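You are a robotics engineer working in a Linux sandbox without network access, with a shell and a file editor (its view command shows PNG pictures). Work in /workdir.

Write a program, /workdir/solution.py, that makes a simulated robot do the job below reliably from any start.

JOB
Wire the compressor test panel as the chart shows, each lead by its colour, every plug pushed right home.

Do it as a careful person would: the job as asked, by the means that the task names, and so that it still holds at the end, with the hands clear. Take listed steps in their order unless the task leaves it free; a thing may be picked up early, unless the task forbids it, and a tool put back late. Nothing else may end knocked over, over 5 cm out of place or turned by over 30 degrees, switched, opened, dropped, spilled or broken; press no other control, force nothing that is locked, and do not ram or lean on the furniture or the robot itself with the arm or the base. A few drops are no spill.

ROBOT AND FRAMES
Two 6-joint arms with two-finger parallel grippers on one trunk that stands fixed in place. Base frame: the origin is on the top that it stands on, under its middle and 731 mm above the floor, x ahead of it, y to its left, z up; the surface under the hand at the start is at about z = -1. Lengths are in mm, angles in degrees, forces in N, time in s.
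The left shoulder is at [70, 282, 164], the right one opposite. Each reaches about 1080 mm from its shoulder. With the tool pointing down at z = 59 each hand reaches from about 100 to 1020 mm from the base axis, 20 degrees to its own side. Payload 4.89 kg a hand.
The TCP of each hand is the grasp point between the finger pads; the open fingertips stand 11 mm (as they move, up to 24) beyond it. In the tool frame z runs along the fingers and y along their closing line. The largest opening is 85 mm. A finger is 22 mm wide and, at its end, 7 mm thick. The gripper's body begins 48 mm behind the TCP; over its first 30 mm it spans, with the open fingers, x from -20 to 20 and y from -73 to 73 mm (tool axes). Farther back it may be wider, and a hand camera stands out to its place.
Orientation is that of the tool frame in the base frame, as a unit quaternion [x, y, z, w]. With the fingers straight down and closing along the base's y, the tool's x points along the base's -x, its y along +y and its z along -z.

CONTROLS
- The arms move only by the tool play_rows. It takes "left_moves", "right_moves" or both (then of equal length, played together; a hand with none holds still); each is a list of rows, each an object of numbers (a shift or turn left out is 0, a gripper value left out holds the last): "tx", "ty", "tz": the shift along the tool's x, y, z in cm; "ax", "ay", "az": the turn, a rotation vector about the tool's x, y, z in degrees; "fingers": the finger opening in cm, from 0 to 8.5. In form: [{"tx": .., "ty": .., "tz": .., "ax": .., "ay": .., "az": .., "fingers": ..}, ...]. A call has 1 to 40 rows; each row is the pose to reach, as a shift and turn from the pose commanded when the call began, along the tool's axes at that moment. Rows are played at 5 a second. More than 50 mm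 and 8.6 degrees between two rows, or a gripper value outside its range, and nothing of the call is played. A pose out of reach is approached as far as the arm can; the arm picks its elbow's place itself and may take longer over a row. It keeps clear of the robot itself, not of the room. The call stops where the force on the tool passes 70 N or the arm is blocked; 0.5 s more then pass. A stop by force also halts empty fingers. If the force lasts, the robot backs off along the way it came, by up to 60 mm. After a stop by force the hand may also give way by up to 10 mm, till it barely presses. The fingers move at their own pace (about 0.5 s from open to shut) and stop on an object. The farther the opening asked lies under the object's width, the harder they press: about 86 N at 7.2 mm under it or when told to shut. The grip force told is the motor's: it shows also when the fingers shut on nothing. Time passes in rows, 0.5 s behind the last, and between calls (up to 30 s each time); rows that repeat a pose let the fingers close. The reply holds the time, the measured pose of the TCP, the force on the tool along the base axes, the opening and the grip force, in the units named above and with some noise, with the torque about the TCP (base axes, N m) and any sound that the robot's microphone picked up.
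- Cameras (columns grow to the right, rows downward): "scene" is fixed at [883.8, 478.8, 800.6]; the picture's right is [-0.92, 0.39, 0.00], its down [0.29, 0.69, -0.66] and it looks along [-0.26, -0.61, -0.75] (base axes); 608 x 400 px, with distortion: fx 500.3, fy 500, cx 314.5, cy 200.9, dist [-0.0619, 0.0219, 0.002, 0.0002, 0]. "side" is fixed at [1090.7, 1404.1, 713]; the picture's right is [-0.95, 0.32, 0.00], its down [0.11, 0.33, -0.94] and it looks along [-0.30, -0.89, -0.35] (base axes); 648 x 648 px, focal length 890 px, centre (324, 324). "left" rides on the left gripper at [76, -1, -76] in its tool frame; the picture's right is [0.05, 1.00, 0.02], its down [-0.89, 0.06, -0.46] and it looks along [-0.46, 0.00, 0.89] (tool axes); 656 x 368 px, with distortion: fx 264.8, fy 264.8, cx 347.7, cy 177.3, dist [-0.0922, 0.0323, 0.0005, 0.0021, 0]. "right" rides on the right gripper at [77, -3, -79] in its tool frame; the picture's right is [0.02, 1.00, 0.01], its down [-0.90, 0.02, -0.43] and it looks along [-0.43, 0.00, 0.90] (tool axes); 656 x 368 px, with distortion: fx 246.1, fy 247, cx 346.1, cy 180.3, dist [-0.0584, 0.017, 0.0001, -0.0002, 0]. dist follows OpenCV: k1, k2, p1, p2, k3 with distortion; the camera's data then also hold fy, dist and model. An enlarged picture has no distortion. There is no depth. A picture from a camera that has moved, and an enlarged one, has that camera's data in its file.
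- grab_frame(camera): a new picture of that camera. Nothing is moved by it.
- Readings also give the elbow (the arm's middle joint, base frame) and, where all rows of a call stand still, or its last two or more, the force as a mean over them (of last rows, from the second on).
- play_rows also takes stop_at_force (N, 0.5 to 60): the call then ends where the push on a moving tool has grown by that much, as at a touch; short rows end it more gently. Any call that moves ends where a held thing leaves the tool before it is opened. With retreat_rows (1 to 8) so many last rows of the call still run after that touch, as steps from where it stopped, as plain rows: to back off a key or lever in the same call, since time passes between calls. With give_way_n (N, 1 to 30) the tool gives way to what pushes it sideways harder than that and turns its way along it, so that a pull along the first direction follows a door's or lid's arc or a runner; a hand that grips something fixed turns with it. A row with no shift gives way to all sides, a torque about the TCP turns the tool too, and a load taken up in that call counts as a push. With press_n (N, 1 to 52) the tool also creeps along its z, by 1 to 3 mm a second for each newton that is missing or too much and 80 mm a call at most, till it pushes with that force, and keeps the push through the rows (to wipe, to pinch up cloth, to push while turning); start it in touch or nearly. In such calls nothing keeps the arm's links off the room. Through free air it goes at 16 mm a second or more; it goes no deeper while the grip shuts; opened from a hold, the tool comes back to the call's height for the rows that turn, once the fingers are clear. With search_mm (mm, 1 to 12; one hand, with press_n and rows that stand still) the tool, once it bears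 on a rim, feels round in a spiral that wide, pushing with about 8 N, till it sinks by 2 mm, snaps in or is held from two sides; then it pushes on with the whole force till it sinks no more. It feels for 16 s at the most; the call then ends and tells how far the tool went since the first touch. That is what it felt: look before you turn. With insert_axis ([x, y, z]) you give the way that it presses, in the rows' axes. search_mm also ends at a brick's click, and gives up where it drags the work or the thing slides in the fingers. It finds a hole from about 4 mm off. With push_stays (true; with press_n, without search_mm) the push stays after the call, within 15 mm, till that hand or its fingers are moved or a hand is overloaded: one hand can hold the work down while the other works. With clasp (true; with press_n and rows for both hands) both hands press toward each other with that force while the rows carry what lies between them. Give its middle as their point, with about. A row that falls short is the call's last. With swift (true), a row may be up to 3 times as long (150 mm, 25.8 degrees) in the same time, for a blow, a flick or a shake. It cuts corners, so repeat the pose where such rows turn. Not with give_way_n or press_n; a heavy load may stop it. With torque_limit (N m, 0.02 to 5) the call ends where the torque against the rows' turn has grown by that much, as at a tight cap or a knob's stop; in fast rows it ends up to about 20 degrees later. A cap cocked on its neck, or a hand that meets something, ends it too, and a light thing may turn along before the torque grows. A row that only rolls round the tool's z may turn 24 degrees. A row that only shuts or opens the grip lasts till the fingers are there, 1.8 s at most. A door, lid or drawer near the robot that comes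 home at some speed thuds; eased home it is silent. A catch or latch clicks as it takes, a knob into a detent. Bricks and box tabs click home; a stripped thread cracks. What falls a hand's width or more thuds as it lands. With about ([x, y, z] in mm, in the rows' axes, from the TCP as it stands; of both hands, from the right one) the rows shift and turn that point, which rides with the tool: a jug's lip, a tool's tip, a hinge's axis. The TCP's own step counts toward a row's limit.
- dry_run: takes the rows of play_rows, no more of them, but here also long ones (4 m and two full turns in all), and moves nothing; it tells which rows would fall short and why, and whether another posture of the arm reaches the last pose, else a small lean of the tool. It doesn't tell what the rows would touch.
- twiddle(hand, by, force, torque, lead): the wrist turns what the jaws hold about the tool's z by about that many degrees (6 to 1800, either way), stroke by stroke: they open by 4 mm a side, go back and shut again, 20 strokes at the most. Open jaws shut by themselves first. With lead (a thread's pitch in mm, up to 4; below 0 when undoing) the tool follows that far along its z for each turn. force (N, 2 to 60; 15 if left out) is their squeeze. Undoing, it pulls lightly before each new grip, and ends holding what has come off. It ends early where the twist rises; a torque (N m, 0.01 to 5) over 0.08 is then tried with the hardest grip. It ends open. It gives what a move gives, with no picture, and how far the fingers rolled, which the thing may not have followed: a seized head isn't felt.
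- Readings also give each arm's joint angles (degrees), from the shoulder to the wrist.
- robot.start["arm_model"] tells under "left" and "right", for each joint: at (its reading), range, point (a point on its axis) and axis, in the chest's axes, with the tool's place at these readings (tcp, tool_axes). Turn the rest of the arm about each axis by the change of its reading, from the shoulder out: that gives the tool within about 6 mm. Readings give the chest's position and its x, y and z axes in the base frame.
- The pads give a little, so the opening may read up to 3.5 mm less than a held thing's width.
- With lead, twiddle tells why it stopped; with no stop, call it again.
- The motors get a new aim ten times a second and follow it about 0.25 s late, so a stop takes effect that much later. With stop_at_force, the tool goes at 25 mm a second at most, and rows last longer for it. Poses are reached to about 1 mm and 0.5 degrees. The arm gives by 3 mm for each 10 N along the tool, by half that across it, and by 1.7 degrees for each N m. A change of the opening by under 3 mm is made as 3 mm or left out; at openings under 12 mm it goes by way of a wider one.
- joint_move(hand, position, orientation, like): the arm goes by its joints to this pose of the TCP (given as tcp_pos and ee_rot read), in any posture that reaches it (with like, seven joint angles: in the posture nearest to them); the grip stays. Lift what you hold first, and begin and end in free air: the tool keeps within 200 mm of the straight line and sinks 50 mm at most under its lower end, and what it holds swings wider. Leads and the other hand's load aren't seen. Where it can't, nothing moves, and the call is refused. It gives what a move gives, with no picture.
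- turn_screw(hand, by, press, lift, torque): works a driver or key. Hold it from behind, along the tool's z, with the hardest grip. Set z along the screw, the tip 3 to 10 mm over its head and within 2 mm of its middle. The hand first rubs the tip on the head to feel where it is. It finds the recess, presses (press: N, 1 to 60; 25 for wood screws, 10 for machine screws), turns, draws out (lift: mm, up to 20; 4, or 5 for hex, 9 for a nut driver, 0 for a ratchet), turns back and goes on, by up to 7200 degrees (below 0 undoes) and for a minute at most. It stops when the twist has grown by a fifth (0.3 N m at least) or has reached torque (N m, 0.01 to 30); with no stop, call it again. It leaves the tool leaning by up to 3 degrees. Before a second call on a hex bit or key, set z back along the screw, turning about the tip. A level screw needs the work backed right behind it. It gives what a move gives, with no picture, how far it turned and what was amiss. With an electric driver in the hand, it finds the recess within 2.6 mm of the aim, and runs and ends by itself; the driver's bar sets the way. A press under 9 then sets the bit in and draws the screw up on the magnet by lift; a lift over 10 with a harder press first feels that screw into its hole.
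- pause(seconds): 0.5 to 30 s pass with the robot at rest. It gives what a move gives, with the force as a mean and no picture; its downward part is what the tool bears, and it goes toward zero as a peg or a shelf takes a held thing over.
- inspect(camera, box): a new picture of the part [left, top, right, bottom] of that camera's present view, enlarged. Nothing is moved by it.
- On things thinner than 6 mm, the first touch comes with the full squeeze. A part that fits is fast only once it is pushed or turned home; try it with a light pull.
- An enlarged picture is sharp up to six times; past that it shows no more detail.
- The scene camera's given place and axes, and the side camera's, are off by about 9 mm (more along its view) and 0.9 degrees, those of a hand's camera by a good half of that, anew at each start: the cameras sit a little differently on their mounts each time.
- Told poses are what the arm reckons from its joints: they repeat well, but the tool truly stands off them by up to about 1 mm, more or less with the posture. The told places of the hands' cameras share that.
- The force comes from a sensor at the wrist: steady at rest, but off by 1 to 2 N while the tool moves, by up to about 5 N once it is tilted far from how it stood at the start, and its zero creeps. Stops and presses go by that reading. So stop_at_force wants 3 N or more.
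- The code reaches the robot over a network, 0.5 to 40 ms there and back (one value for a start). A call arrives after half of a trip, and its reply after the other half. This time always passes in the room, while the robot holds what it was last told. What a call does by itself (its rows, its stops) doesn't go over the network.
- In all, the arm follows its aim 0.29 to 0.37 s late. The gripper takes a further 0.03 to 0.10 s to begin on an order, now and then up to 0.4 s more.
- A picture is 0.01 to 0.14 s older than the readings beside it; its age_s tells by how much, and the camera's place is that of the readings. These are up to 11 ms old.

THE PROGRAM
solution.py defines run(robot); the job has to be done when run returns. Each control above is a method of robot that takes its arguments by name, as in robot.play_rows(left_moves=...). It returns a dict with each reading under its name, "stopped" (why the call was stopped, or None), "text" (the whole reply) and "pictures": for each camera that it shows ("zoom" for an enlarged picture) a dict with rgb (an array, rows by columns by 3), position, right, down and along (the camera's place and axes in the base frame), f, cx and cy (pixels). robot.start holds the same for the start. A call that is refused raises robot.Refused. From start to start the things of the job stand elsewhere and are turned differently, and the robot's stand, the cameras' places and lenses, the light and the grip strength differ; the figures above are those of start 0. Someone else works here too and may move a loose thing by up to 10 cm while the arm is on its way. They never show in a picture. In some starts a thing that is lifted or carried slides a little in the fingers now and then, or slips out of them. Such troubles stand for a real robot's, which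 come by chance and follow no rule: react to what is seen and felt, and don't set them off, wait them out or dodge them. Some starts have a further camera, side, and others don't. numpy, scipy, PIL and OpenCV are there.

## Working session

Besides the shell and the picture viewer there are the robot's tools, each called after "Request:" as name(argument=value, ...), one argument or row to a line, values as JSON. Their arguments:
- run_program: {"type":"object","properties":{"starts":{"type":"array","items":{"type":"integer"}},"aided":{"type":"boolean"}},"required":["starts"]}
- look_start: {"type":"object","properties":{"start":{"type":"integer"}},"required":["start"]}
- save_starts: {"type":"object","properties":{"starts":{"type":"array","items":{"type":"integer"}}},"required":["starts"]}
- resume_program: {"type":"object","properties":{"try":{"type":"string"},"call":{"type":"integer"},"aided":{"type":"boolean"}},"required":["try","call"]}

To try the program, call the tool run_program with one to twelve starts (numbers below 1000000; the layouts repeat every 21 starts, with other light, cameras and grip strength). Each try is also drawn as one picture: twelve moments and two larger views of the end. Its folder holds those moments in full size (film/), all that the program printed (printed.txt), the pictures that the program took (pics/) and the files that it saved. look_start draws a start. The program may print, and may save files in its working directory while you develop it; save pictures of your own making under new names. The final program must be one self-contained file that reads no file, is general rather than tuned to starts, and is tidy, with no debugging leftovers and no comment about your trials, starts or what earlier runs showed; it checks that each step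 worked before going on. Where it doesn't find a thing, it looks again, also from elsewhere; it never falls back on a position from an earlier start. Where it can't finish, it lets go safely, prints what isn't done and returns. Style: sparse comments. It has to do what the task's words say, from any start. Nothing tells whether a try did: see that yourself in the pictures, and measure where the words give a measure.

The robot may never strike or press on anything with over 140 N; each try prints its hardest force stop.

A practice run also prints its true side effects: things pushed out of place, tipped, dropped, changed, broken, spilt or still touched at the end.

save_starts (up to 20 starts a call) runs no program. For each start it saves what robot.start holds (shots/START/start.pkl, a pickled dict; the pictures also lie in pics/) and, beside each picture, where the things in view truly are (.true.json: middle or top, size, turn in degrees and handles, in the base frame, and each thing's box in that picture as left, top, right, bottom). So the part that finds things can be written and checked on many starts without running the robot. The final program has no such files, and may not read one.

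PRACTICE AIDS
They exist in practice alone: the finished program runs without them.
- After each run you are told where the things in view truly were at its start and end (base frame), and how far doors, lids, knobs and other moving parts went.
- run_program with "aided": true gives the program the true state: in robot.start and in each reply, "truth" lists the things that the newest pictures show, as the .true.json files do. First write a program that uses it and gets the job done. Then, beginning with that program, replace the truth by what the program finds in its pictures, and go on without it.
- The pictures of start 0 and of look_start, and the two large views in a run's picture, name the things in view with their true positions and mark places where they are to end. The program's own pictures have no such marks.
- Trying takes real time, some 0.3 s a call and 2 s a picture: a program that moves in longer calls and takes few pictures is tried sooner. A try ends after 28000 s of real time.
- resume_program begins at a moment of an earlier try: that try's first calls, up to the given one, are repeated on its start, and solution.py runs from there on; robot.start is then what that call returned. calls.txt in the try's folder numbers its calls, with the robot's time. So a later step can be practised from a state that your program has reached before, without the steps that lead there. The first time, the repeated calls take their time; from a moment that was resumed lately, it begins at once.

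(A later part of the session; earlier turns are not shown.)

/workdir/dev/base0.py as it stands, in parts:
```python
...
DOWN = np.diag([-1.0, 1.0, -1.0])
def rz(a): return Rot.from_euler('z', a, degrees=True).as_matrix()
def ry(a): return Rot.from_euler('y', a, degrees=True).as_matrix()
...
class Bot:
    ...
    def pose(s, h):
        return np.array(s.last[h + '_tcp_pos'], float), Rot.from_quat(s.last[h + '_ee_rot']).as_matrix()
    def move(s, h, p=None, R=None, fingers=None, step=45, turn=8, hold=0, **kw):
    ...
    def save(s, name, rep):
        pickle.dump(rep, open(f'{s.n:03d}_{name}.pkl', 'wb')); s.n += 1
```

```bash
cd /workdir; ls runs runs/002_start0 runs/002_start0/pics; cat runs/002_start0/calls.txt | cut -c1-200; grep -v '^\[{"name' runs/002_start0/printed.txt | cut -c1-600
```

```text
runs:
002_start0

runs/002_start0:
000_top.pkl
001_topz.pkl
002_front.pkl
003_frontz.pkl
004_frontz.pkl
005_frontz.pkl
006_frontz.pkl
007_frontz.pkl
calls.txt
film
film.png
pics
printed.txt
solution.py

runs/002_start0/pics:
000_left.json
000_left.png
000_right.json
000_right.png
000_scene.json
000_scene.png
000_side.json
000_side.png
003_left.json
003_left.png
004_zoom.json
004_zoom.png
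008_left.json
008_left.png
009_zoom.json
009_zoom.png
010_zoom.json
010_zoom.png
011_zoom.json
011_zoom.png
012_zoom.json
012_zoom.png
013_zoom.json
013_zoom.png
014_scene.json
014_scene.png
1 2.1 s play_rows
2 4.5 s play_rows
3 4.5 s grab_frame
4 4.5 s inspect
5 7.6 s play_rows
6 10.7 s play_rows
7 10.8 s grab_frame
8 10.8 s inspect
9 10.8 s inspect
10 10.8 s inspect
11 10.9 s inspect
12 10.9 s inspect
13 10.9 s grab_frame
['Refused', 'start']
time: 2.1
left_tcp_pos: [632.8, 326.6, 328.8]
left_ee_rot: [0.0, 1.0, 0.0, 0.0]
left_ft_force: [0.2, 0.0, 0.0]
left_moment: [0.0, 0.02, 0.0]
left_gripper_width: 85.2
left_gripper_force: 0.1
left_joint angles: [-4.1, 9.9, 0.0, 81.9, 91.8, 90.0, -4.1]
left_elbow: [133.2, 418.0, 583.1]
right_tcp_pos: [499.8, -499.9, 349.9]
right_ee_rot: [0.0, 1.0, 0.002, 0.002]
right_ft_force: [0.5, 0.5, 0.2]
right_moment: [-0.06, 0.06, 0.03]
right_gripper_width: 85.2
right_gripper_force: 0.1
right_joint angles: [-27.9, -8.9, 0.0, 97.8, 88.9, 89.8, -27.9]
right_elbow: [5.0, -382.9, 584.1]
right joints allow a turn about the tool's z of: [200.0, -140.0]
chest position: [0.1, 0.0, 164.0]
chest axes: [[1.0, -0.0001, 0.0], [0.0001, 1.0, 0.0], [0.0, 0.0, 1.0]] [] ['stopped', 'text', 'time', 'left_tcp_pos', 'left_ee_rot', 'left_ft_force', 'left_moment', 'left_gripper_width', 'left_gripper_force', 'left_joint angles', 'left_elbow', 'right_tcp_pos', 'right_ee_rot', 'right_ft_force', 'right_moment', 'right_gripper_width', 'right_gripper_force', 'right_joint angles', 'right_elbow', "right joints allow a turn about the tool's z of", 'chest position', 'chest axes', 'truth', 'pictures'] 1.4844305515289307
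time: 4.5
left_tcp_pos: [499.6, -0.0, 329.8]
left_ee_rot: [0.002, 0.973, 0.003, -0.231]
left_ft_force: [1.2, -1.6, -0.1]
left_moment: [0.2, 0.14, -0.11]
left_gripper_width: 85.2
left_gripper_force: 0.0
left_joint angles: [26.4, 27.8, 0.0, 55.3, 58.7, 78.8, 23.7]
left_elbow: [233.9, 325.9, 540.1]
right_tcp_pos: [499.8, -500.0, 349.8]
right_ee_rot: [0.0, 1.0, 0.0, 0.0]
right_ft_force: [0.5, 0.6, -0.1]
right_moment: [-0.07, 0.05, 0.04]
right_gripper_width: 85.2
right_gripper_force: 0.1
right_joint angles: [-27.8, -8.9, 0.0, 97.7, 88.8, 90.0, -27.8]
right_elbow: [5.0, -382.9, 584.1]
left joints allow a turn about the tool's z of: [190.0, -150.0]
chest position: [0.1, 0.0, 164.0]
chest axes: [[1.0, -0.0001, 0.0], [0.0001, 1.0, 0.0], [0.0, 0.0, 1.0]]
taken ['stopped', 'text', 'taken', 'truth', 'pictures'] 0.7466943264007568
0.95 times; it has an f, cx and cy of its own 0.5358359813690186
{'position': array([466.6,  -1.4, 433. ]), 'right': array([-0.0511,  0.9987,  0.0082]), 'down': array([0.9987, 0.0511, 0.0123]), 'along': array([ 0.0118,  0.0088, -0.9999]), 'f': 250.3, 'cx': 326.9, 'cy': 179.8, 'age_s': 0.108, 'rgb': (373, 656, 3)}
time: 10.7
left_tcp_pos: [559.7, 0.1, 120.3]
left_ee_rot: [0.985, 0.016, -0.173, 0.004]
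left_ft_force: [0.8, -1.4, 0.8]
left_moment: [0.2, 0.06, -0.06]
left_gripper_width: 85.2
left_gripper_force: 0.0
left_joint angles: [24.8, 34.4, 0.0, 75.9, 92.4, 81.1, -154.6]
left_elbow: [275.0, 313.0, 515.2]
right_tcp_pos: [499.9, -499.8, 349.8]
right_ee_rot: [0.0, 1.0, 0.0, 0.0]
right_ft_force: [0.5, 0.4, -0.2]
right_moment: [-0.04, 0.05, 0.04]
right_gripper_width: 85.2
right_gripper_force: 0.0
right_joint angles: [-27.7, -8.9, 0.0, 97.7, 88.8, 90.0, -27.7]
right_elbow: [5.0, -382.9, 584.1]
left joints allow a turn about the tool's z of: [20.0, -330.0]
chest position: [0.1, 0.0, 164.0]
chest axes: [[1.0, 0.0, 0.0], [0.0, 1.0, 0.0], [0.0, 0.0, 1.0]]
{'position': array([657.3,   4.4, 167.5]), 'right': array([ 0.0745, -0.9964, -0.0383]), 'down': array([-0.676 , -0.0787,  0.7327]), 'along': array([-0.7331, -0.0287, -0.6795]), 'f': 612.9, 'cx': 692.4, 'cy': 317.1, 'age_s': 0.105, 'rgb': (373, 656, 3)}
{'position': array([657.3,   4.4, 167.5]), 'right': array([ 0.0745, -0.9964, -0.0383]), 'down': array([-0.676 , -0.0787,  0.7327]), 'along': array([-0.7331, -0.0288, -0.6795]), 'f': 638.3, 'cx': 323.2, 'cy': 317.5, 'age_s': 0.092, 'rgb': (373, 656, 3)}
{'position': array([657.3,   4.4, 167.5]), 'right': array([ 0.0745, -0.9964, -0.0382]), 'down': array([-0.676 , -0.0787,  0.7328]), 'along': array([-0.7331, -0.0288, -0.6794]), 'f': 618.5, 'cx': -46.3, 'cy': 317.0, 'age_s': 0.089, 'rgb': (373, 656, 3)}
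{'position': array([657.3,   4.4, 167.5]), 'right': array([ 0.0746, -0.9964, -0.0382]), 'down': array([-0.676 , -0.0787,  0.7328]), 'along': array([-0.7331, -0.0289, -0.6794]), 'f': 248.5, 'cx': 348.9, 'cy': 180.4, 'age_s': 0.095, 'rgb': (373, 656, 3)}
{'position': array([657.3,   4.4, 167.5]), 'right': array([ 0.0747, -0.9964, -0.0382]), 'down': array([-0.676 , -0.0787,  0.7328]), 'along': array([-0.7331, -0.029 , -0.6794]), 'f': 1621.2, 'cx': 438.1, 'cy': 479.0, 'age_s': 0.082, 'rgb': (373, 656, 3)}
```

View /workdir/runs/002_start0/film.png

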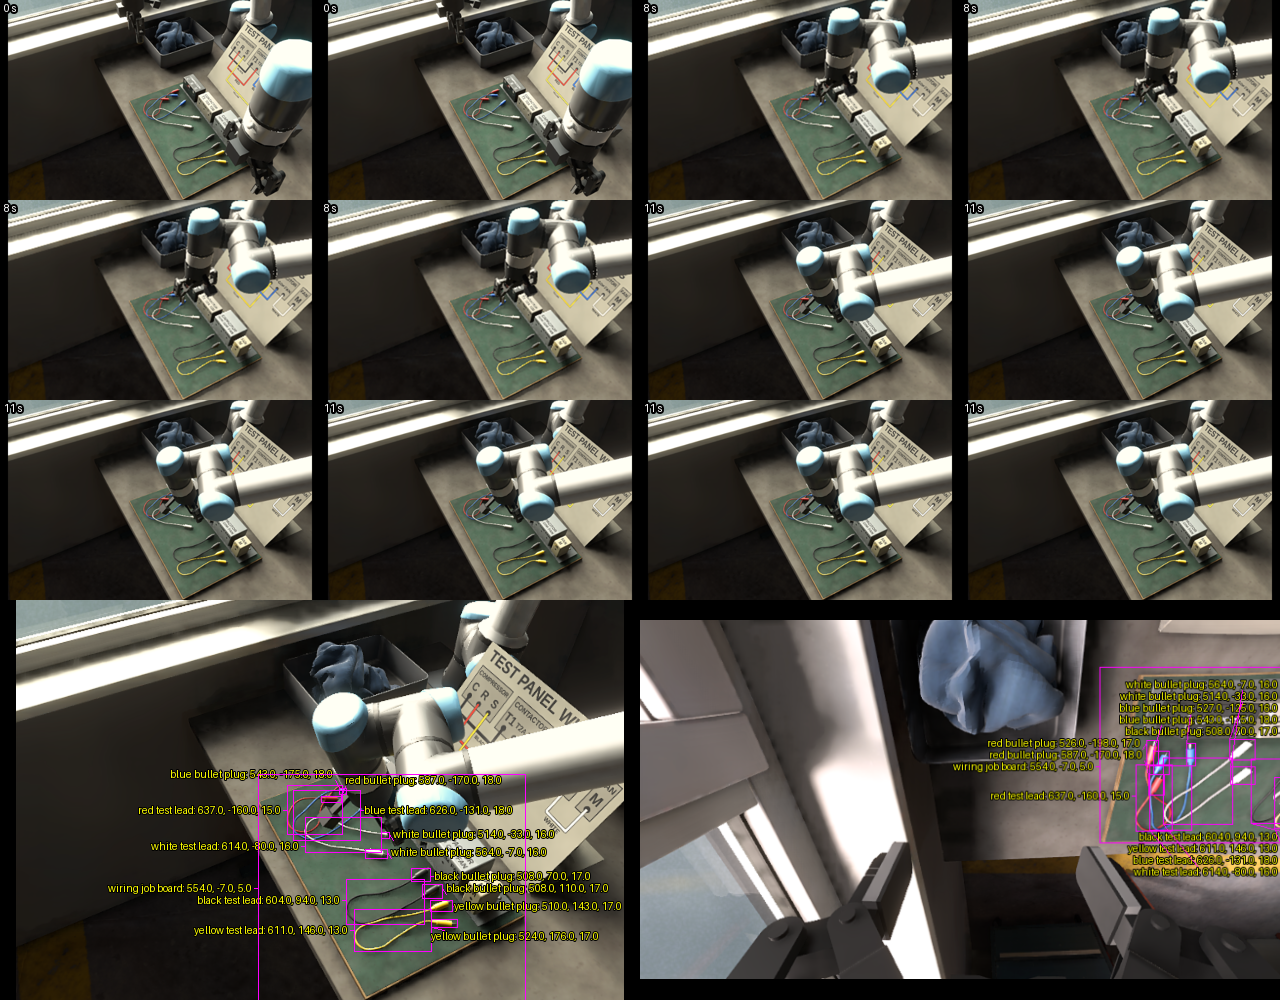

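```bash
cd /workdir; cat > dev/mont.py <<'EOF'
import sys, cv2, numpy as np
def mont(ims, cols, out, scale=1.0, labels=None):
    h=max(i.shape[0] for i in ims); w=max(i.shape[1] for i in ims)
    rows=-(-len(ims)//cols)
    M=np.zeros((rows*h,cols*w,3),np.uint8)
    for k,i in enumerate(ims):
        if i.ndim==2: i=cv2.cvtColor(i,cv2.COLOR_GRAY2BGR)
        r,c=divmod(k,cols); M[r*h:r*h+i.shape[0],c*w:c*w+i.shape[1]]=i
    if scale!=1: M=cv2.resize(M,None,fx=scale,fy=scale,interpolation=cv2.INTER_AREA if scale<1 else cv2.INTER_CUBIC)
    if labels:
        for k,l in enumerate(labels):
            r,c=divmod(k,cols); cv2.putText(M,str(l),(int(c*w*scale)+3,int(r*h*scale)+13),0,0.45,(0,255,255),1)
    cv2.imwrite(out,M)
if __name__=='__main__':
    fs=sys.argv[3:]
    mont([cv2.imread(f) for f in fs],int(sys.argv[1]),'/workdir/tmp/m.png',float(sys.argv[2]),[f.split('/')[-1][:-4] for f in fs])
EOF
cd runs/002_start0/pics; python3 /workdir/dev/mont.py 2 1 003_left.png 004_zoom.png 008_left.png 009_zoom.png 010_zoom.png 011_zoom.png 012_zoom.png 013_zoom.png
```

```text
(no output)
```

View /workdir/tmp/m.png

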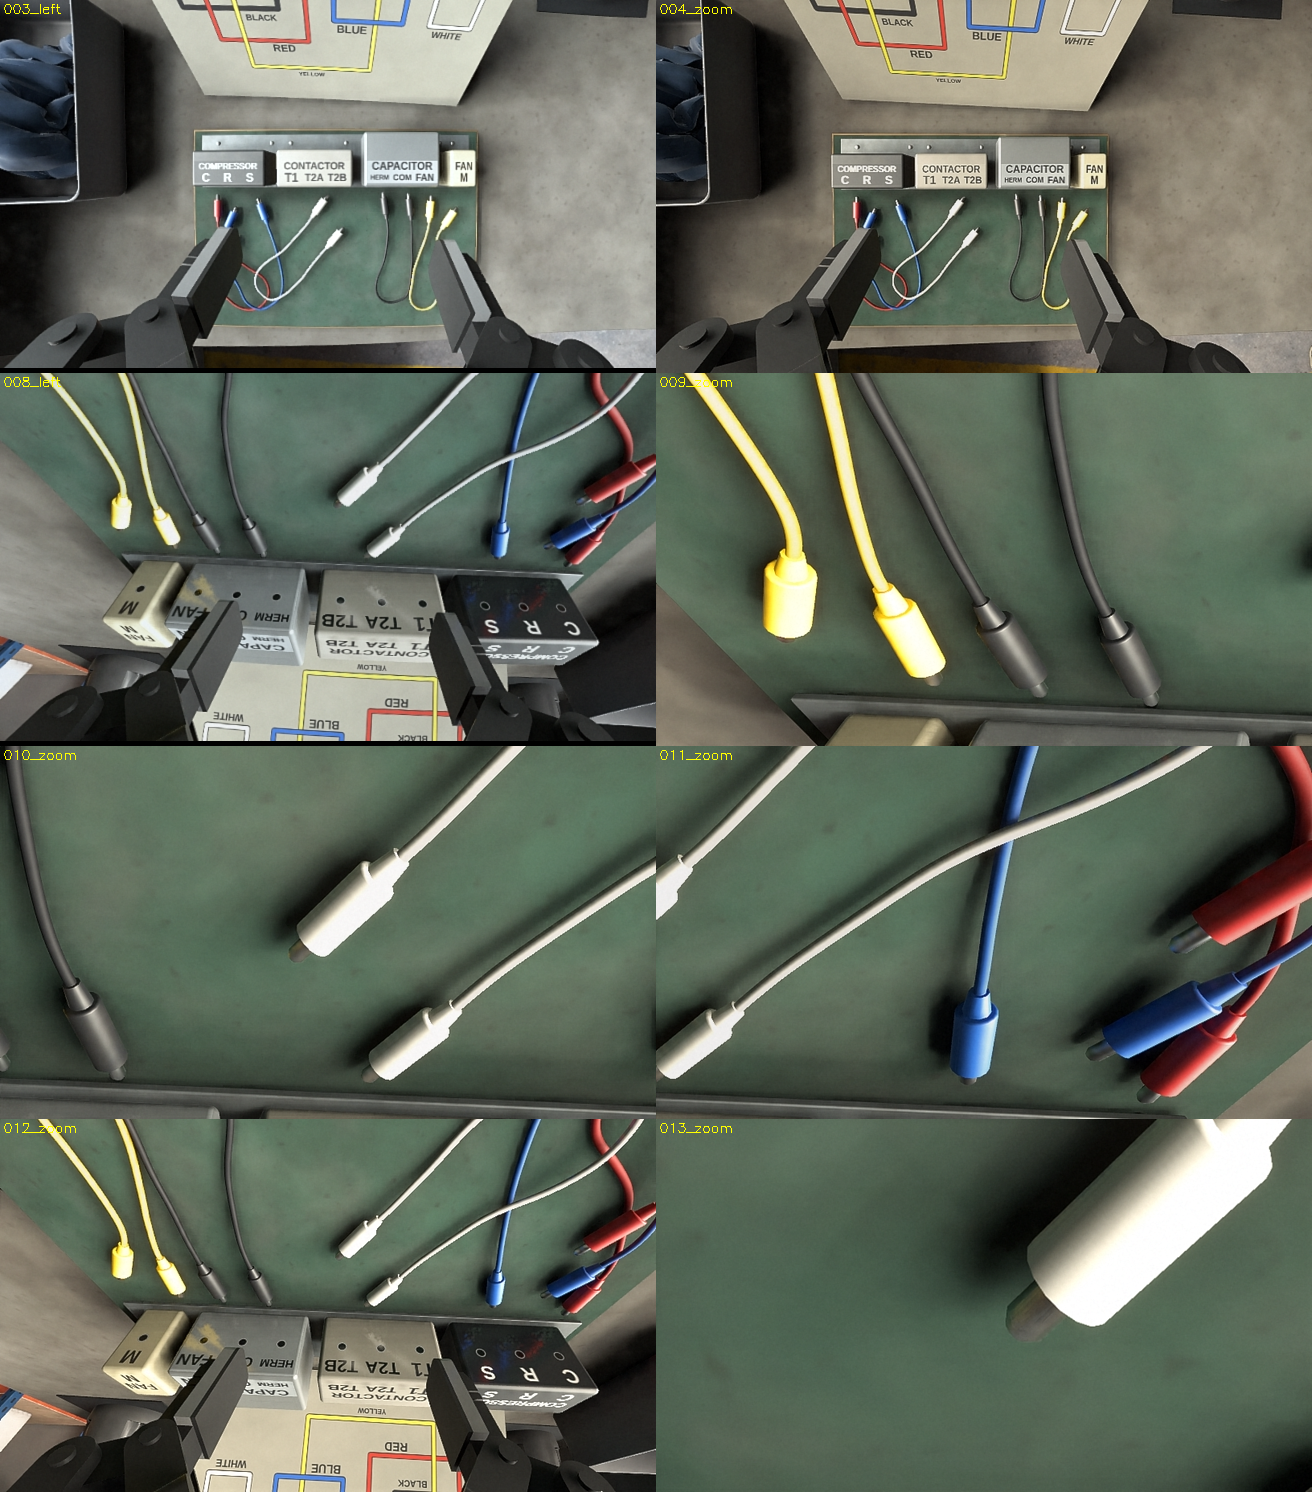

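```bash
cd /workdir; cat >> dev/base0.py <<'EOF'
    def mount(s, h):
        st = s.r.start
        if h not in st['pictures']:
            pic = s.r.grab_frame(camera=h)['pictures'][h]; st = s.last
        else:
            pic = st['pictures'][h]
        p, R = np.array(st[h + '_tcp_pos'], float), Rot.from_quat(st[h + '_ee_rot']).as_matrix()
        C = np.stack([pic['right'], pic['down'], pic['along']], 1)
        s.__dict__.setdefault('he', {})[h] = (R.T @ (pic['position'] - p), Rot.from_matrix(R.T @ C).as_matrix(), pic)
    def cam_to(s, h, eye, R):
        return s.move(h, np.array(eye) - R @ s.he[h][0], R, hold=1)
    def pix(s, h, X):
        p, R = s.pose(h); t, C, pic = s.he[h]
        q = (R @ C).T @ (np.array(X, float) - p - R @ t)
        K = np.array([[pic['f'], 0, pic['cx']], [0, pic['fy'], pic['cy']], [0, 0, 1]])
        return cv2.projectPoints(q[None], np.zeros(3), np.zeros(3), K, np.array(pic['dist']))[0].ravel(), q[2]
    def zoom(s, h, X, mm, name):
        (u, v), d = s.pix(h, X)
        w = max(mm * s.he[h][2]['f'] / d, 100) / 2; hh = w * 368 / 656
        u = np.clip(u, w, 656 - w); v = np.clip(v, hh, 368 - hh)
        r = s.r.inspect(camera=h, box=[int(u - w), int(v - hh), int(u + w), int(v + hh)])
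        s.save(name, dict(pic=r['pictures']['zoom'], hand=h, pose=s.pose(h), joints=s.last[h + '_joint angles']))
    def frame(s, h, name):
        r = s.r.grab_frame(camera=h)
        s.save(name, dict(pic=r['pictures'][h], hand=h, pose=s.pose(h), joints=s.last[h + '_joint angles']))
EOF
cat dev/base0.py > solution.py; cat >> solution.py <<'EOF'

def run(robot):
    b = Bot(robot); b.mount('left'); b.mount('right')
    b.move('right', [450, -520, 350], DOWN)
    P = rz(3); o = np.array([470, -11, 45.])
    W = lambda *v: o + P @ np.array(v, float)
    blocks = [-152, -28, 98, 188]
    h = 'left'
    b.move(h, [560, 0, 250], ry(15) @ DOWN)
    for y in (-100, 120):
        b.cam_to(h, W(0, y, 260), P @ ry(15) @ DOWN)
        for k in ([0, 1] if y < 0 else [2, 3]): b.zoom(h, W(-20, blocks[k], 0), 190, 'top')
        b.zoom(h, W(60, y, -30), 190, 'plugs')
    b.cam_to(h, W(100, 0, 230), P @ rz(-90) @ DOWN)
    for y, yaw in ((-150, -180), (-30, -180), (100, -170), (-100, -140), (80, -200)):
        b.cam_to(h, W(190, y, 110), P @ rz(yaw) @ ry(-40) @ DOWN)
        print(b.last['left_joint angles'], b.last['left_tcp_pos'], b.last['stopped'])
        b.frame(h, 'front')
        for k in range(4):
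            (u, v), d = b.pix(h, W(0, blocks[k], 0))
            if 40 < u < 616 and 20 < v < 340: b.zoom(h, W(0, blocks[k], 0), 130, f'b{k}')
EOF
```

```text
(no output)
```

Request:
run_program(
  starts=[0],
  aided=true,
)

```text
start 0: the program ran to its end; ended at 24 s after 36 calls; force stops 0; side effects: none; picture: runs/003_start0/film.png
truly, at the start (base frame, mm): black test lead middle [604.0, 94.0, 13.0]; black bullet plug middle [508.0, 70.0, 17.0], turned 101.0 degrees; black bullet plug middle [508.0, 110.0, 17.0], turned 100.0 degrees; red test lead middle [637.0, -160.0, 15.0]; red bullet plug middle [587.0, -170.0, 18.0], turned 67.0 degrees; red bullet plug middle [526.0, -198.0, 17.0], turned 92.0 degrees; yellow test lead middle [611.0, 146.0, 13.0]; yellow bullet plug middle [510.0, 143.0, 17.0], turned 88.0 degrees; yellow bullet plug middle [524.0, 176.0, 17.0], turned 58.0 degrees; blue test lead middle [626.0, -131.0, 18.0]; blue bullet plug middle [543.0, -175.0, 18.0], turned 71.0 degrees; blue bullet plug middle [527.0, -125.0, 16.0], turned 113.0 degrees; white test lead middle [614.0, -80.0, 16.0]; white bullet plug middle [514.0, -33.0, 16.0], turned 57.0 degrees; white bullet plug middle [564.0, -7.0, 16.0], turned 53.0 degrees; wiring job board middle [554.0, -7.0, 5.0], turned 93.0 degrees
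truly, at the end (base frame, mm): black test lead middle [604.0, 94.0, 13.0]; black bullet plug middle [508.0, 70.0, 17.0], turned 101.0 degrees; black bullet plug middle [508.0, 110.0, 17.0], turned 100.0 degrees; red test lead middle [637.0, -160.0, 15.0]; red bullet plug middle [587.0, -170.0, 18.0], turned 67.0 degrees; red bullet plug middle [526.0, -198.0, 17.0], turned 92.0 degrees; yellow test lead middle [611.0, 146.0, 13.0]; yellow bullet plug middle [510.0, 143.0, 17.0], turned 88.0 degrees; yellow bullet plug middle [524.0, 176.0, 17.0], turned 58.0 degrees; blue test lead middle [626.0, -131.0, 18.0]; blue bullet plug middle [543.0, -175.0, 18.0], turned 71.0 degrees; blue bullet plug middle [527.0, -125.0, 16.0], turned 113.0 degrees; white test lead middle [614.0, -80.0, 16.0]; white bullet plug middle [514.0, -33.0, 16.0], turned 57.0 degrees; white bullet plug middle [564.0, -7.0, 16.0], turned 53.0 degrees; wiring job board middle [554.0, -7.0, 5.0], turned 93.0 degrees
[31.7, 56.0, 0.0, 32.9, 59.5, 67.8, -142.2] [555.4, -150.2, 164.2] stopped in row 14 (left hand): the arm was blocked (upper arm on something outside); the commanded pose is now the measured one
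[24.9, 46.9, 0.0, 52.6, 63.1, 72.3, -157.9] [553.3, -37.4, 145.0] None
[15.1, 35.6, 0.0, 72.1, 71.2, 72.4, -157.8] [550.2, 73.2, 145.1] None
[27.9, 48.4, 0.0, 54.8, 87.5, 52.9, -114.8] [585.9, -175.9, 143.9] None
[19.0, 39.5, 0.0, 64.9, 64.2, 87.1, -175.5] [552.1, 96.0, 145.3] None
```

```bash
cd /workdir/runs/003_start0; ls . film; cat calls.txt | head -20; python3 /workdir/dev/mont.py 3 1 $(ls pics/*zoom.png pics/0[1-9]*left.png | sort | head -15)
```

```text
.:
000_top.pkl
001_top.pkl
002_plugs.pkl
003_top.pkl
004_top.pkl
005_plugs.pkl
006_front.pkl
007_b0.pkl
008_b1.pkl
009_b2.pkl
010_front.pkl
011_b0.pkl
012_b1.pkl
013_b2.pkl
014_b3.pkl
015_front.pkl
016_b0.pkl
017_b1.pkl
018_b2.pkl
019_b3.pkl
020_front.pkl
021_b0.pkl
022_front.pkl
023_b1.pkl
024_b2.pkl
025_b3.pkl
calls.txt
film
film.png
pics
printed.txt
solution.py

film:
00_0s.png
01_0s.png
02_6s.png
03_6s.png
04_12s.png
05_12s.png
06_17s.png
07_17s.png
08_24s.png
09_24s.png
10_24s.png
11_24s.png
1 2.4 s play_rows
2 4.7 s play_rows
3 6.2 s play_rows
4 6.2 s inspect
5 6.2 s inspect
6 6.2 s inspect
7 8.2 s play_rows
8 8.2 s inspect
9 8.2 s inspect
10 8.2 s inspect
11 11.6 s play_rows
12 15.6 s play_rows
13 15.7 s grab_frame
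14 15.7 s inspect
15 15.7 s inspect
16 15.7 s inspect
17 17.3 s play_rows
18 17.3 s grab_frame
19 17.3 s inspect
20 17.3 s inspect
```

View /workdir/tmp/m.png

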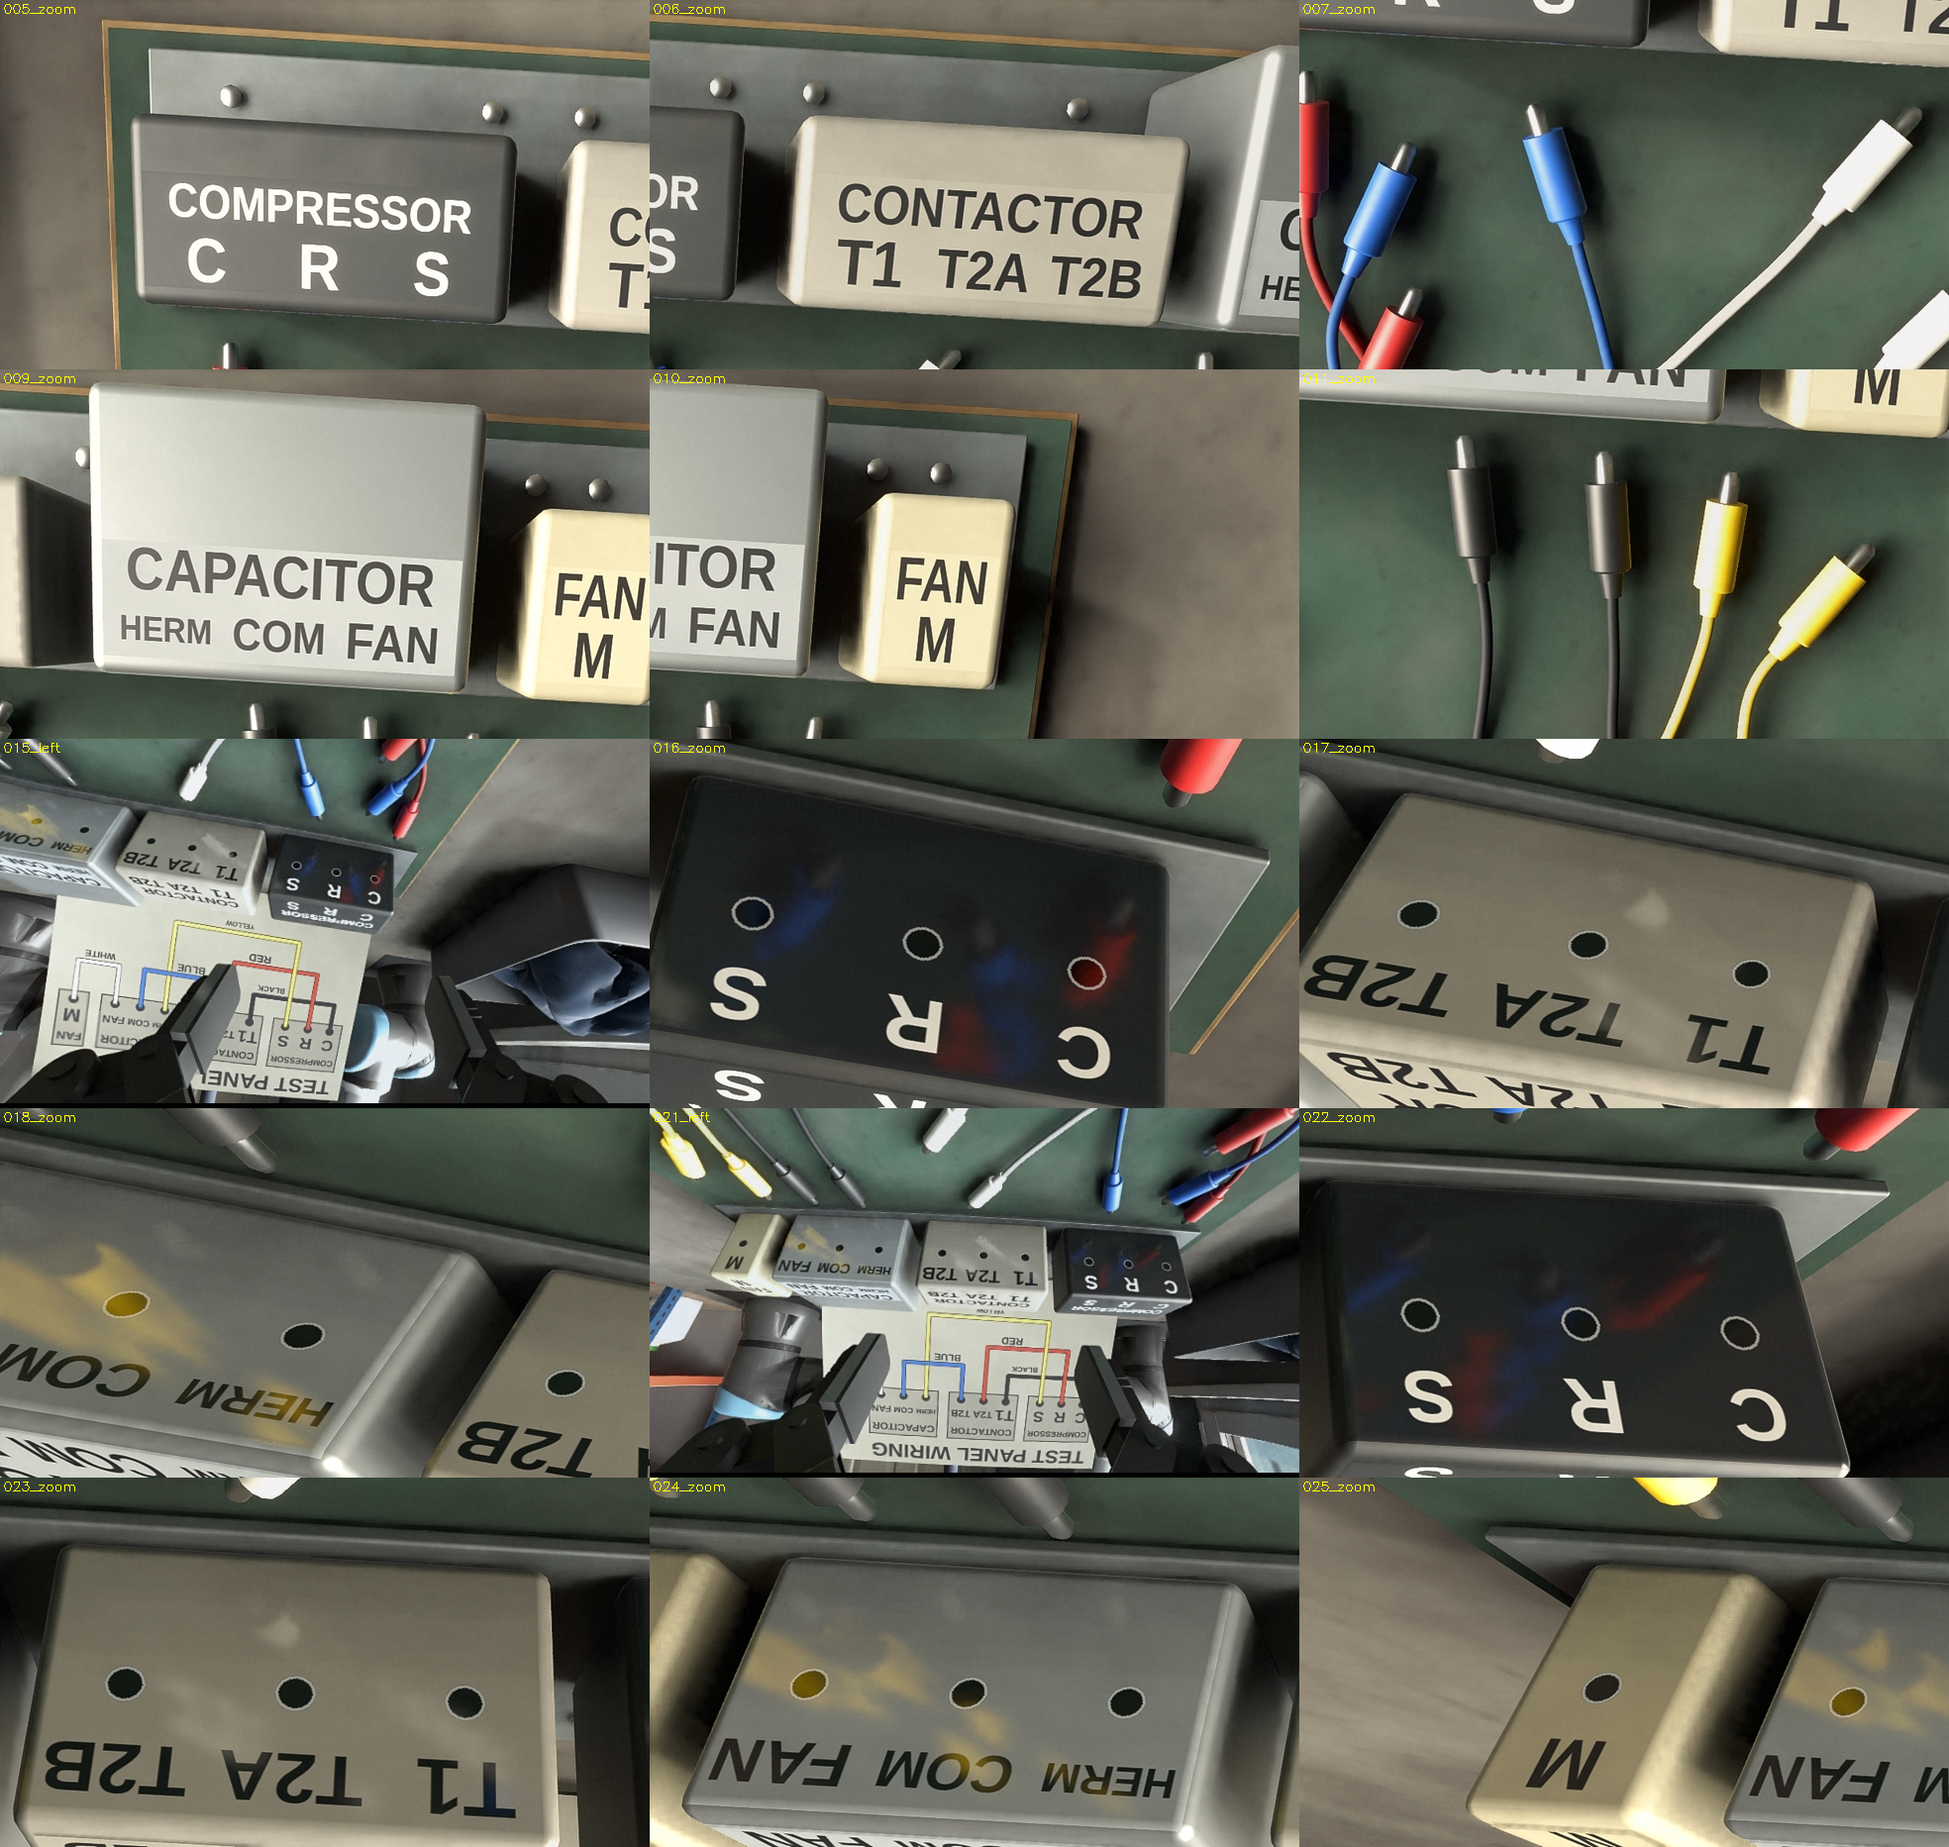

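View /workdir/runs/003_start0/film.png

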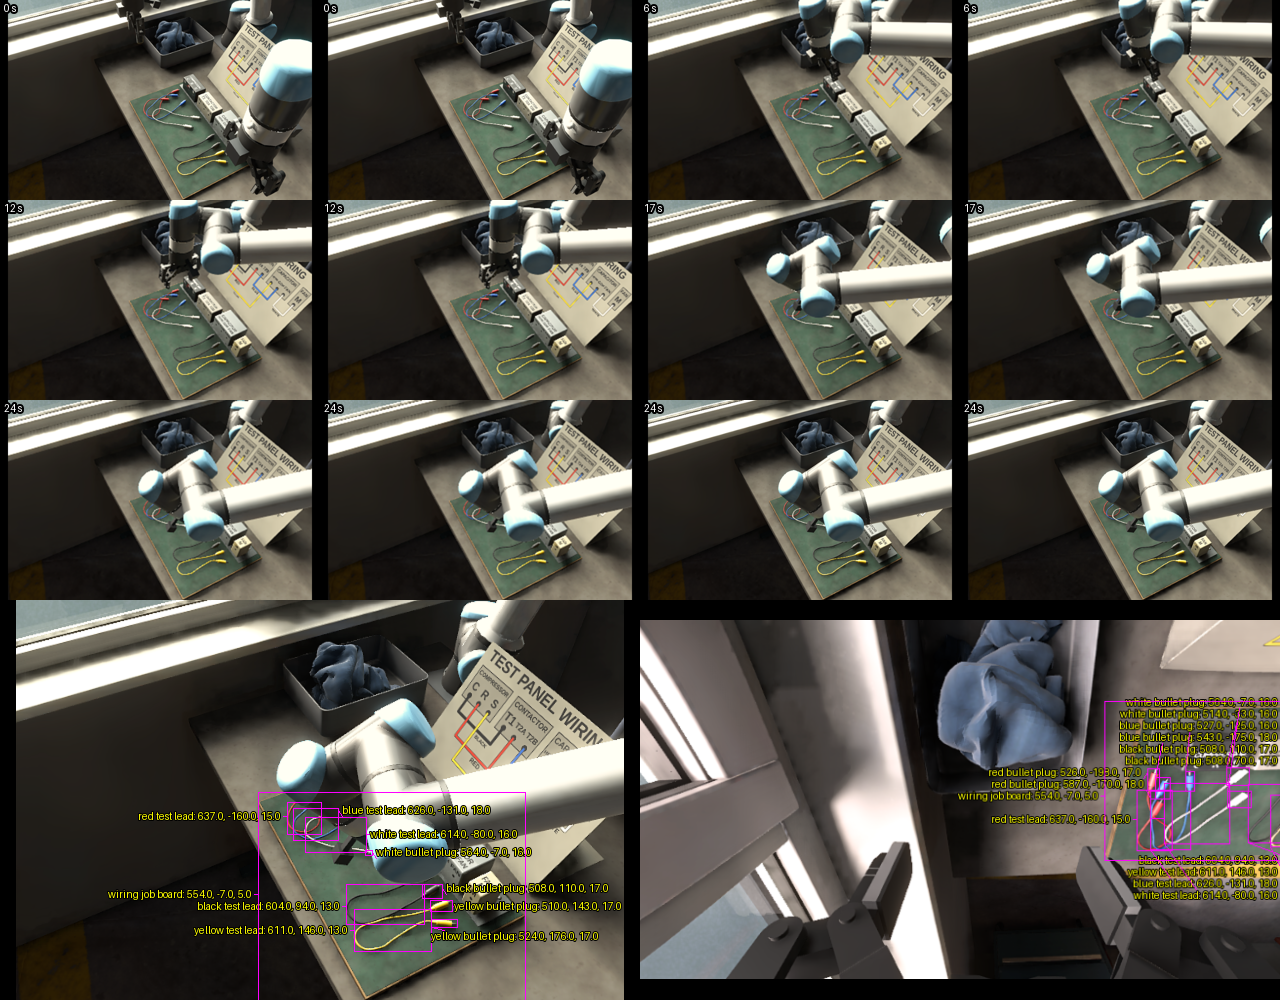

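```bash
cd /workdir; cat > dev/survey.py <<'EOF'
import pickle,glob,numpy as np,cv2,sys
from scipy.spatial.transform import Rotation as Rot
from scipy.optimize import least_squares
sys.path.insert(0,'/workdir/dev')
from base0 import *
from mont import mont
def campose(pic,c):
    C=Rot.from_matrix(np.stack([pic['right'],pic['down'],pic['along']],1)).as_matrix()
    return pic['position']+C@c[:3], C@Rot.from_rotvec(c[3:],degrees=True).as_matrix()
def proj(pic,X,c):
    e,C=campose(pic,c); q=(X-e)@C
    x,y=q[...,0]/q[...,2],q[...,1]/q[...,2]
    if 'dist' in pic:
        k1,k2,p1,p2,k3=pic['dist']; r=x*x+y*y; g=1+k1*r+k2*r*r
        x,y=x*g+2*p1*x*y+p2*(r+2*x*x),y*g+p1*(r+2*y*y)+2*p2*x*y
    return np.stack([pic['f']*x+pic['cx'],pic.get('fy',pic['f'])*y+pic['cy']],-1)
def rect(pic,c,o,a,b,w,h,res):
    u,v=np.meshgrid(np.arange(-w,w+1e-6,res),np.arange(-h,h+1e-6,res))
    m=proj(pic,o+u[...,None]*a+v[...,None]*b,c).astype(np.float32)
    return cv2.remap(pic['rgb'],m[...,0],m[...,1],cv2.INTER_LINEAR)
if __name__=='__main__':
    P=rz(3); o=np.array([470,-11,45.])
    ys=np.array([-185,-152,-118,-62,-28,5,65,98,131,188.])
    S=o+ys[:,None]*P[:,1]; c=np.zeros(6)
    fs=sorted(glob.glob('runs/003_start0/*_b?.pkl'))
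    for it in range(3):
        obs=[];tiles=[]
        W=14 if it==0 else 6
        for f in fs:
            d=pickle.load(open(f,'rb')); pic=d['pic']; k=int(f[-5])
            for j in range(3*k,min(10,3*k+3)):
                uv=proj(pic,S[j],c)
                if not(30<uv[0]<626 and 30<uv[1]<340): continue
                im=rect(pic,c,S[j],P[:,1],-P[:,2],W,W,0.1); g=im.min(2).astype(np.float32)
                r=np.hypot(*np.mgrid[-42:43,-42:43])*0.1
                T=np.exp(-((r-3.3)/0.3)**2)-0.5*np.exp(-((r-2.6)/0.3)**2)*3.3/2.6-0.5*np.exp(-((r-4.0)/0.3)**2)*3.3/4
                m=cv2.matchTemplate(g,T.astype(np.float32),cv2.TM_CCOEFF); _,mx,_,(x,y)=cv2.minMaxLoc(m)
                X=S[j]+P[:,1]*((x+42)*0.1-W)-P[:,2]*((y+42)*0.1-W)
                obs.append((pic,j,proj(pic,X,c))); cv2.circle(im,(x+42,y+42),33,(255,0,0),1); tiles.append(im[...,::-1])
        def res(v):
            S_=v[6:].reshape(10,3)
            return np.concatenate([proj(p,S_[j],v[:6])-uv for p,j,uv in obs]+[v[:3]/5*.5,v[3:6]/.5*.5])
        r=least_squares(res,np.r_[c,S.ravel()],loss='soft_l1'); c=r.x[:6];S=r.x[6:].reshape(10,3)
        print(c.round(2),np.abs(r.fun[:-6]).mean(),np.abs(r.fun[:-6]).max(),len(obs)); print(np.sqrt(np.diag(np.linalg.inv(r.jac.T@r.jac)))[:9]*.5)
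    print(S.round(2)); d=(S[-1]-S[0]);L=np.linalg.norm(d);print(np.degrees(np.arctan2(d[1],d[0])),((S-S[0])@d/L).round(2),((S-S[0])@np.cross(d/L,[0,0,1])).round(2))
    mont(tiles,10,'tmp/m.png'); pickle.dump((c,S),open('tmp/cal0.pkl','wb'))
EOF
python3 dev/survey.py
```

```text
[ 2.99 -4.45 -2.53  0.13  0.28  0.15] 1.7666997618962252 34.77447106733396 38
[0.30234216 2.41374253 0.88521051 0.07458455 0.10005429 0.01625356
 0.66058947 0.29934439 2.27663151]
[ 2.43 -5.04 -2.35  0.21  0.42  0.2 ] 0.306844441498246 1.3198726710404571 38
[0.23026353 1.894967   0.65141656 0.07380074 0.08565327 0.01402815
 0.57633058 0.23705181 1.70009745]
[ 2.43 -4.7  -2.48  0.21  0.4   0.2 ] 0.3249976078314037 1.2888679645043055 38
[0.23076655 1.87828708 0.64424744 0.07481712 0.08540539 0.01406709
 0.57391254 0.23583078 1.68317458]
[[ 489.54 -186.53   50.56]
 [ 487.72 -153.56   50.42]
 [ 485.84 -120.52   50.34]
 [ 483.4   -68.59   50.29]
 [ 481.57  -35.48   50.22]
 [ 479.84   -2.32   50.16]
 [ 477.     49.64   49.93]
 [ 475.24   82.88   49.8 ]
 [ 473.61  116.06   49.76]
 [ 470.72  168.26   49.54]]
93.0363827538845 [  0.    33.02  66.11 118.09 151.26 184.46 236.5  269.79 303.   355.29] [ 0.   -0.08 -0.2   0.12  0.04  0.07 -0.02 -0.02  0.12 -0.  ]
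```

View /workdir/tmp/m.png

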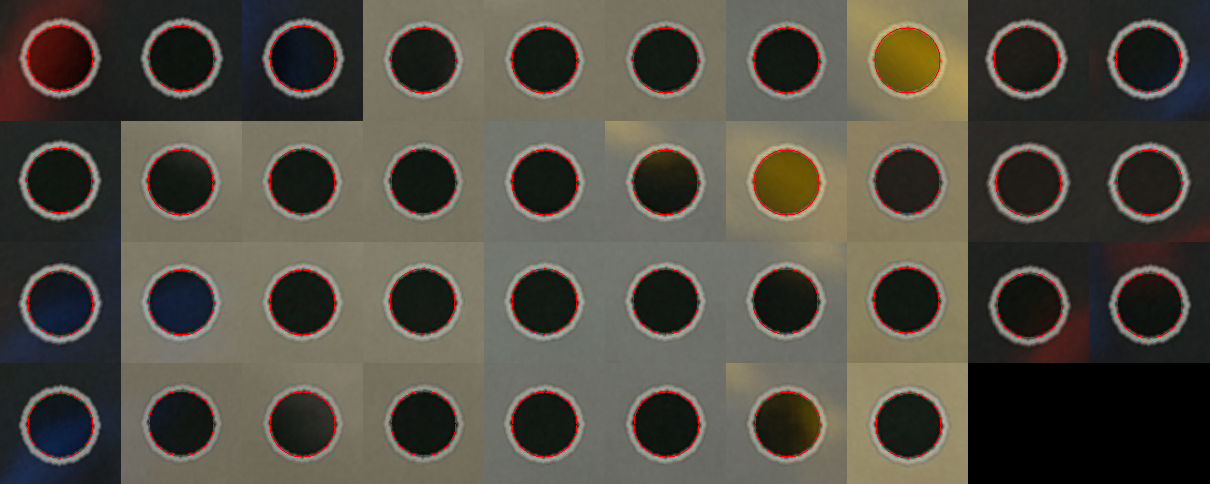

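```bash
cd /workdir; cat dev/base0.py > solution.py; cat >> solution.py <<'EOF'

def run(robot):
    b = Bot(robot); b.mount('left'); b.mount('right')
    P = rz(3.04); S = np.array([477, 49.64, 49.93]); n = P[:, 0]
    h = 'left'
    def log(tag):
        r = b.last; p, R = b.pose(h)
        extra = [l for l in r['text'].split('\n') if not l.startswith(('left', 'right', 'chest', 'time', 'truth'))]
        print(tag, r['time'], (P.T @ (p - S)).round(1), 'F', (P.T @ r['left_ft_force']).round(1), 'M', (P.T @ r['left_moment']).round(2), r['left_gripper_width'], r['left_gripper_force'], Rot.from_matrix(R @ (P @ DOWN).T).as_rotvec(degrees=True).round(1), extra)
    b.move('right', [560, -300, 250], rz(90) @ DOWN)
    b.cam_to('right', S + P @ [70, -270, 130], P @ rz(100) @ ry(-35) @ DOWN)
    R = rz(-2) @ DOWN
    b.move(h, [511, 143, 120], R, fingers=22, hold=2); log('above')
    b.frame(h, 'above')
    b.move(h, [511, 143, 45], R, hold=2); log('near')
    b.frame(h, 'near')
    b.move(h, [511, 143, 28], R, step=1, stop_at_force=4); log('touch'); print(b.pose(h)[0])
    p = b.pose(h)[0]
    b.move(h, p + [0, 0, 1.5], R, hold=2); log('up'); print(b.pose(h)[0])
    b.move(h, fingers=0, hold=3); log('shut'); print(b.pose(h)[0])
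    zg = b.pose(h)[0][2] - 16.6
    b.frame(h, 'shut')
    b.move(h, [525, 143, 90], R, hold=2); log('lift')
    b.frame(h, 'lift'); p, R = b.pose(h); b.zoom(h, p + R @ [10, 0, zg], 60, 'inhand')
    R = P @ DOWN
    b.move(h, S + n * 40 + [0, 0, zg], R, hold=2); log('pre')
    b.move(h, S + n * 27 + [0, 0, zg], R, hold=2); log('pre')
    b.frame(h, 'pre'); b.frame('right', 'pre'); b.zoom('right', S + n * 15, 110, 'pre')
    for i in range(24):
        b.last = robot.play_rows(left_moves=[dict(tx=0.1)] * 3); log('in')
        if i % 5 == 4: b.zoom('right', S + n * 15, 110, 'in')
        if np.linalg.norm(b.last['left_ft_force']) > 55: break
    b.frame(h, 'home'); b.zoom('right', S + n * 15, 110, 'home')
    for i in range(24):
        b.last = robot.play_rows(left_moves=[dict(tx=-0.1)] * 3); log('out')
    b.zoom('right', S + n * 15, 110, 'out')
EOF
```

```text
(no output)
```

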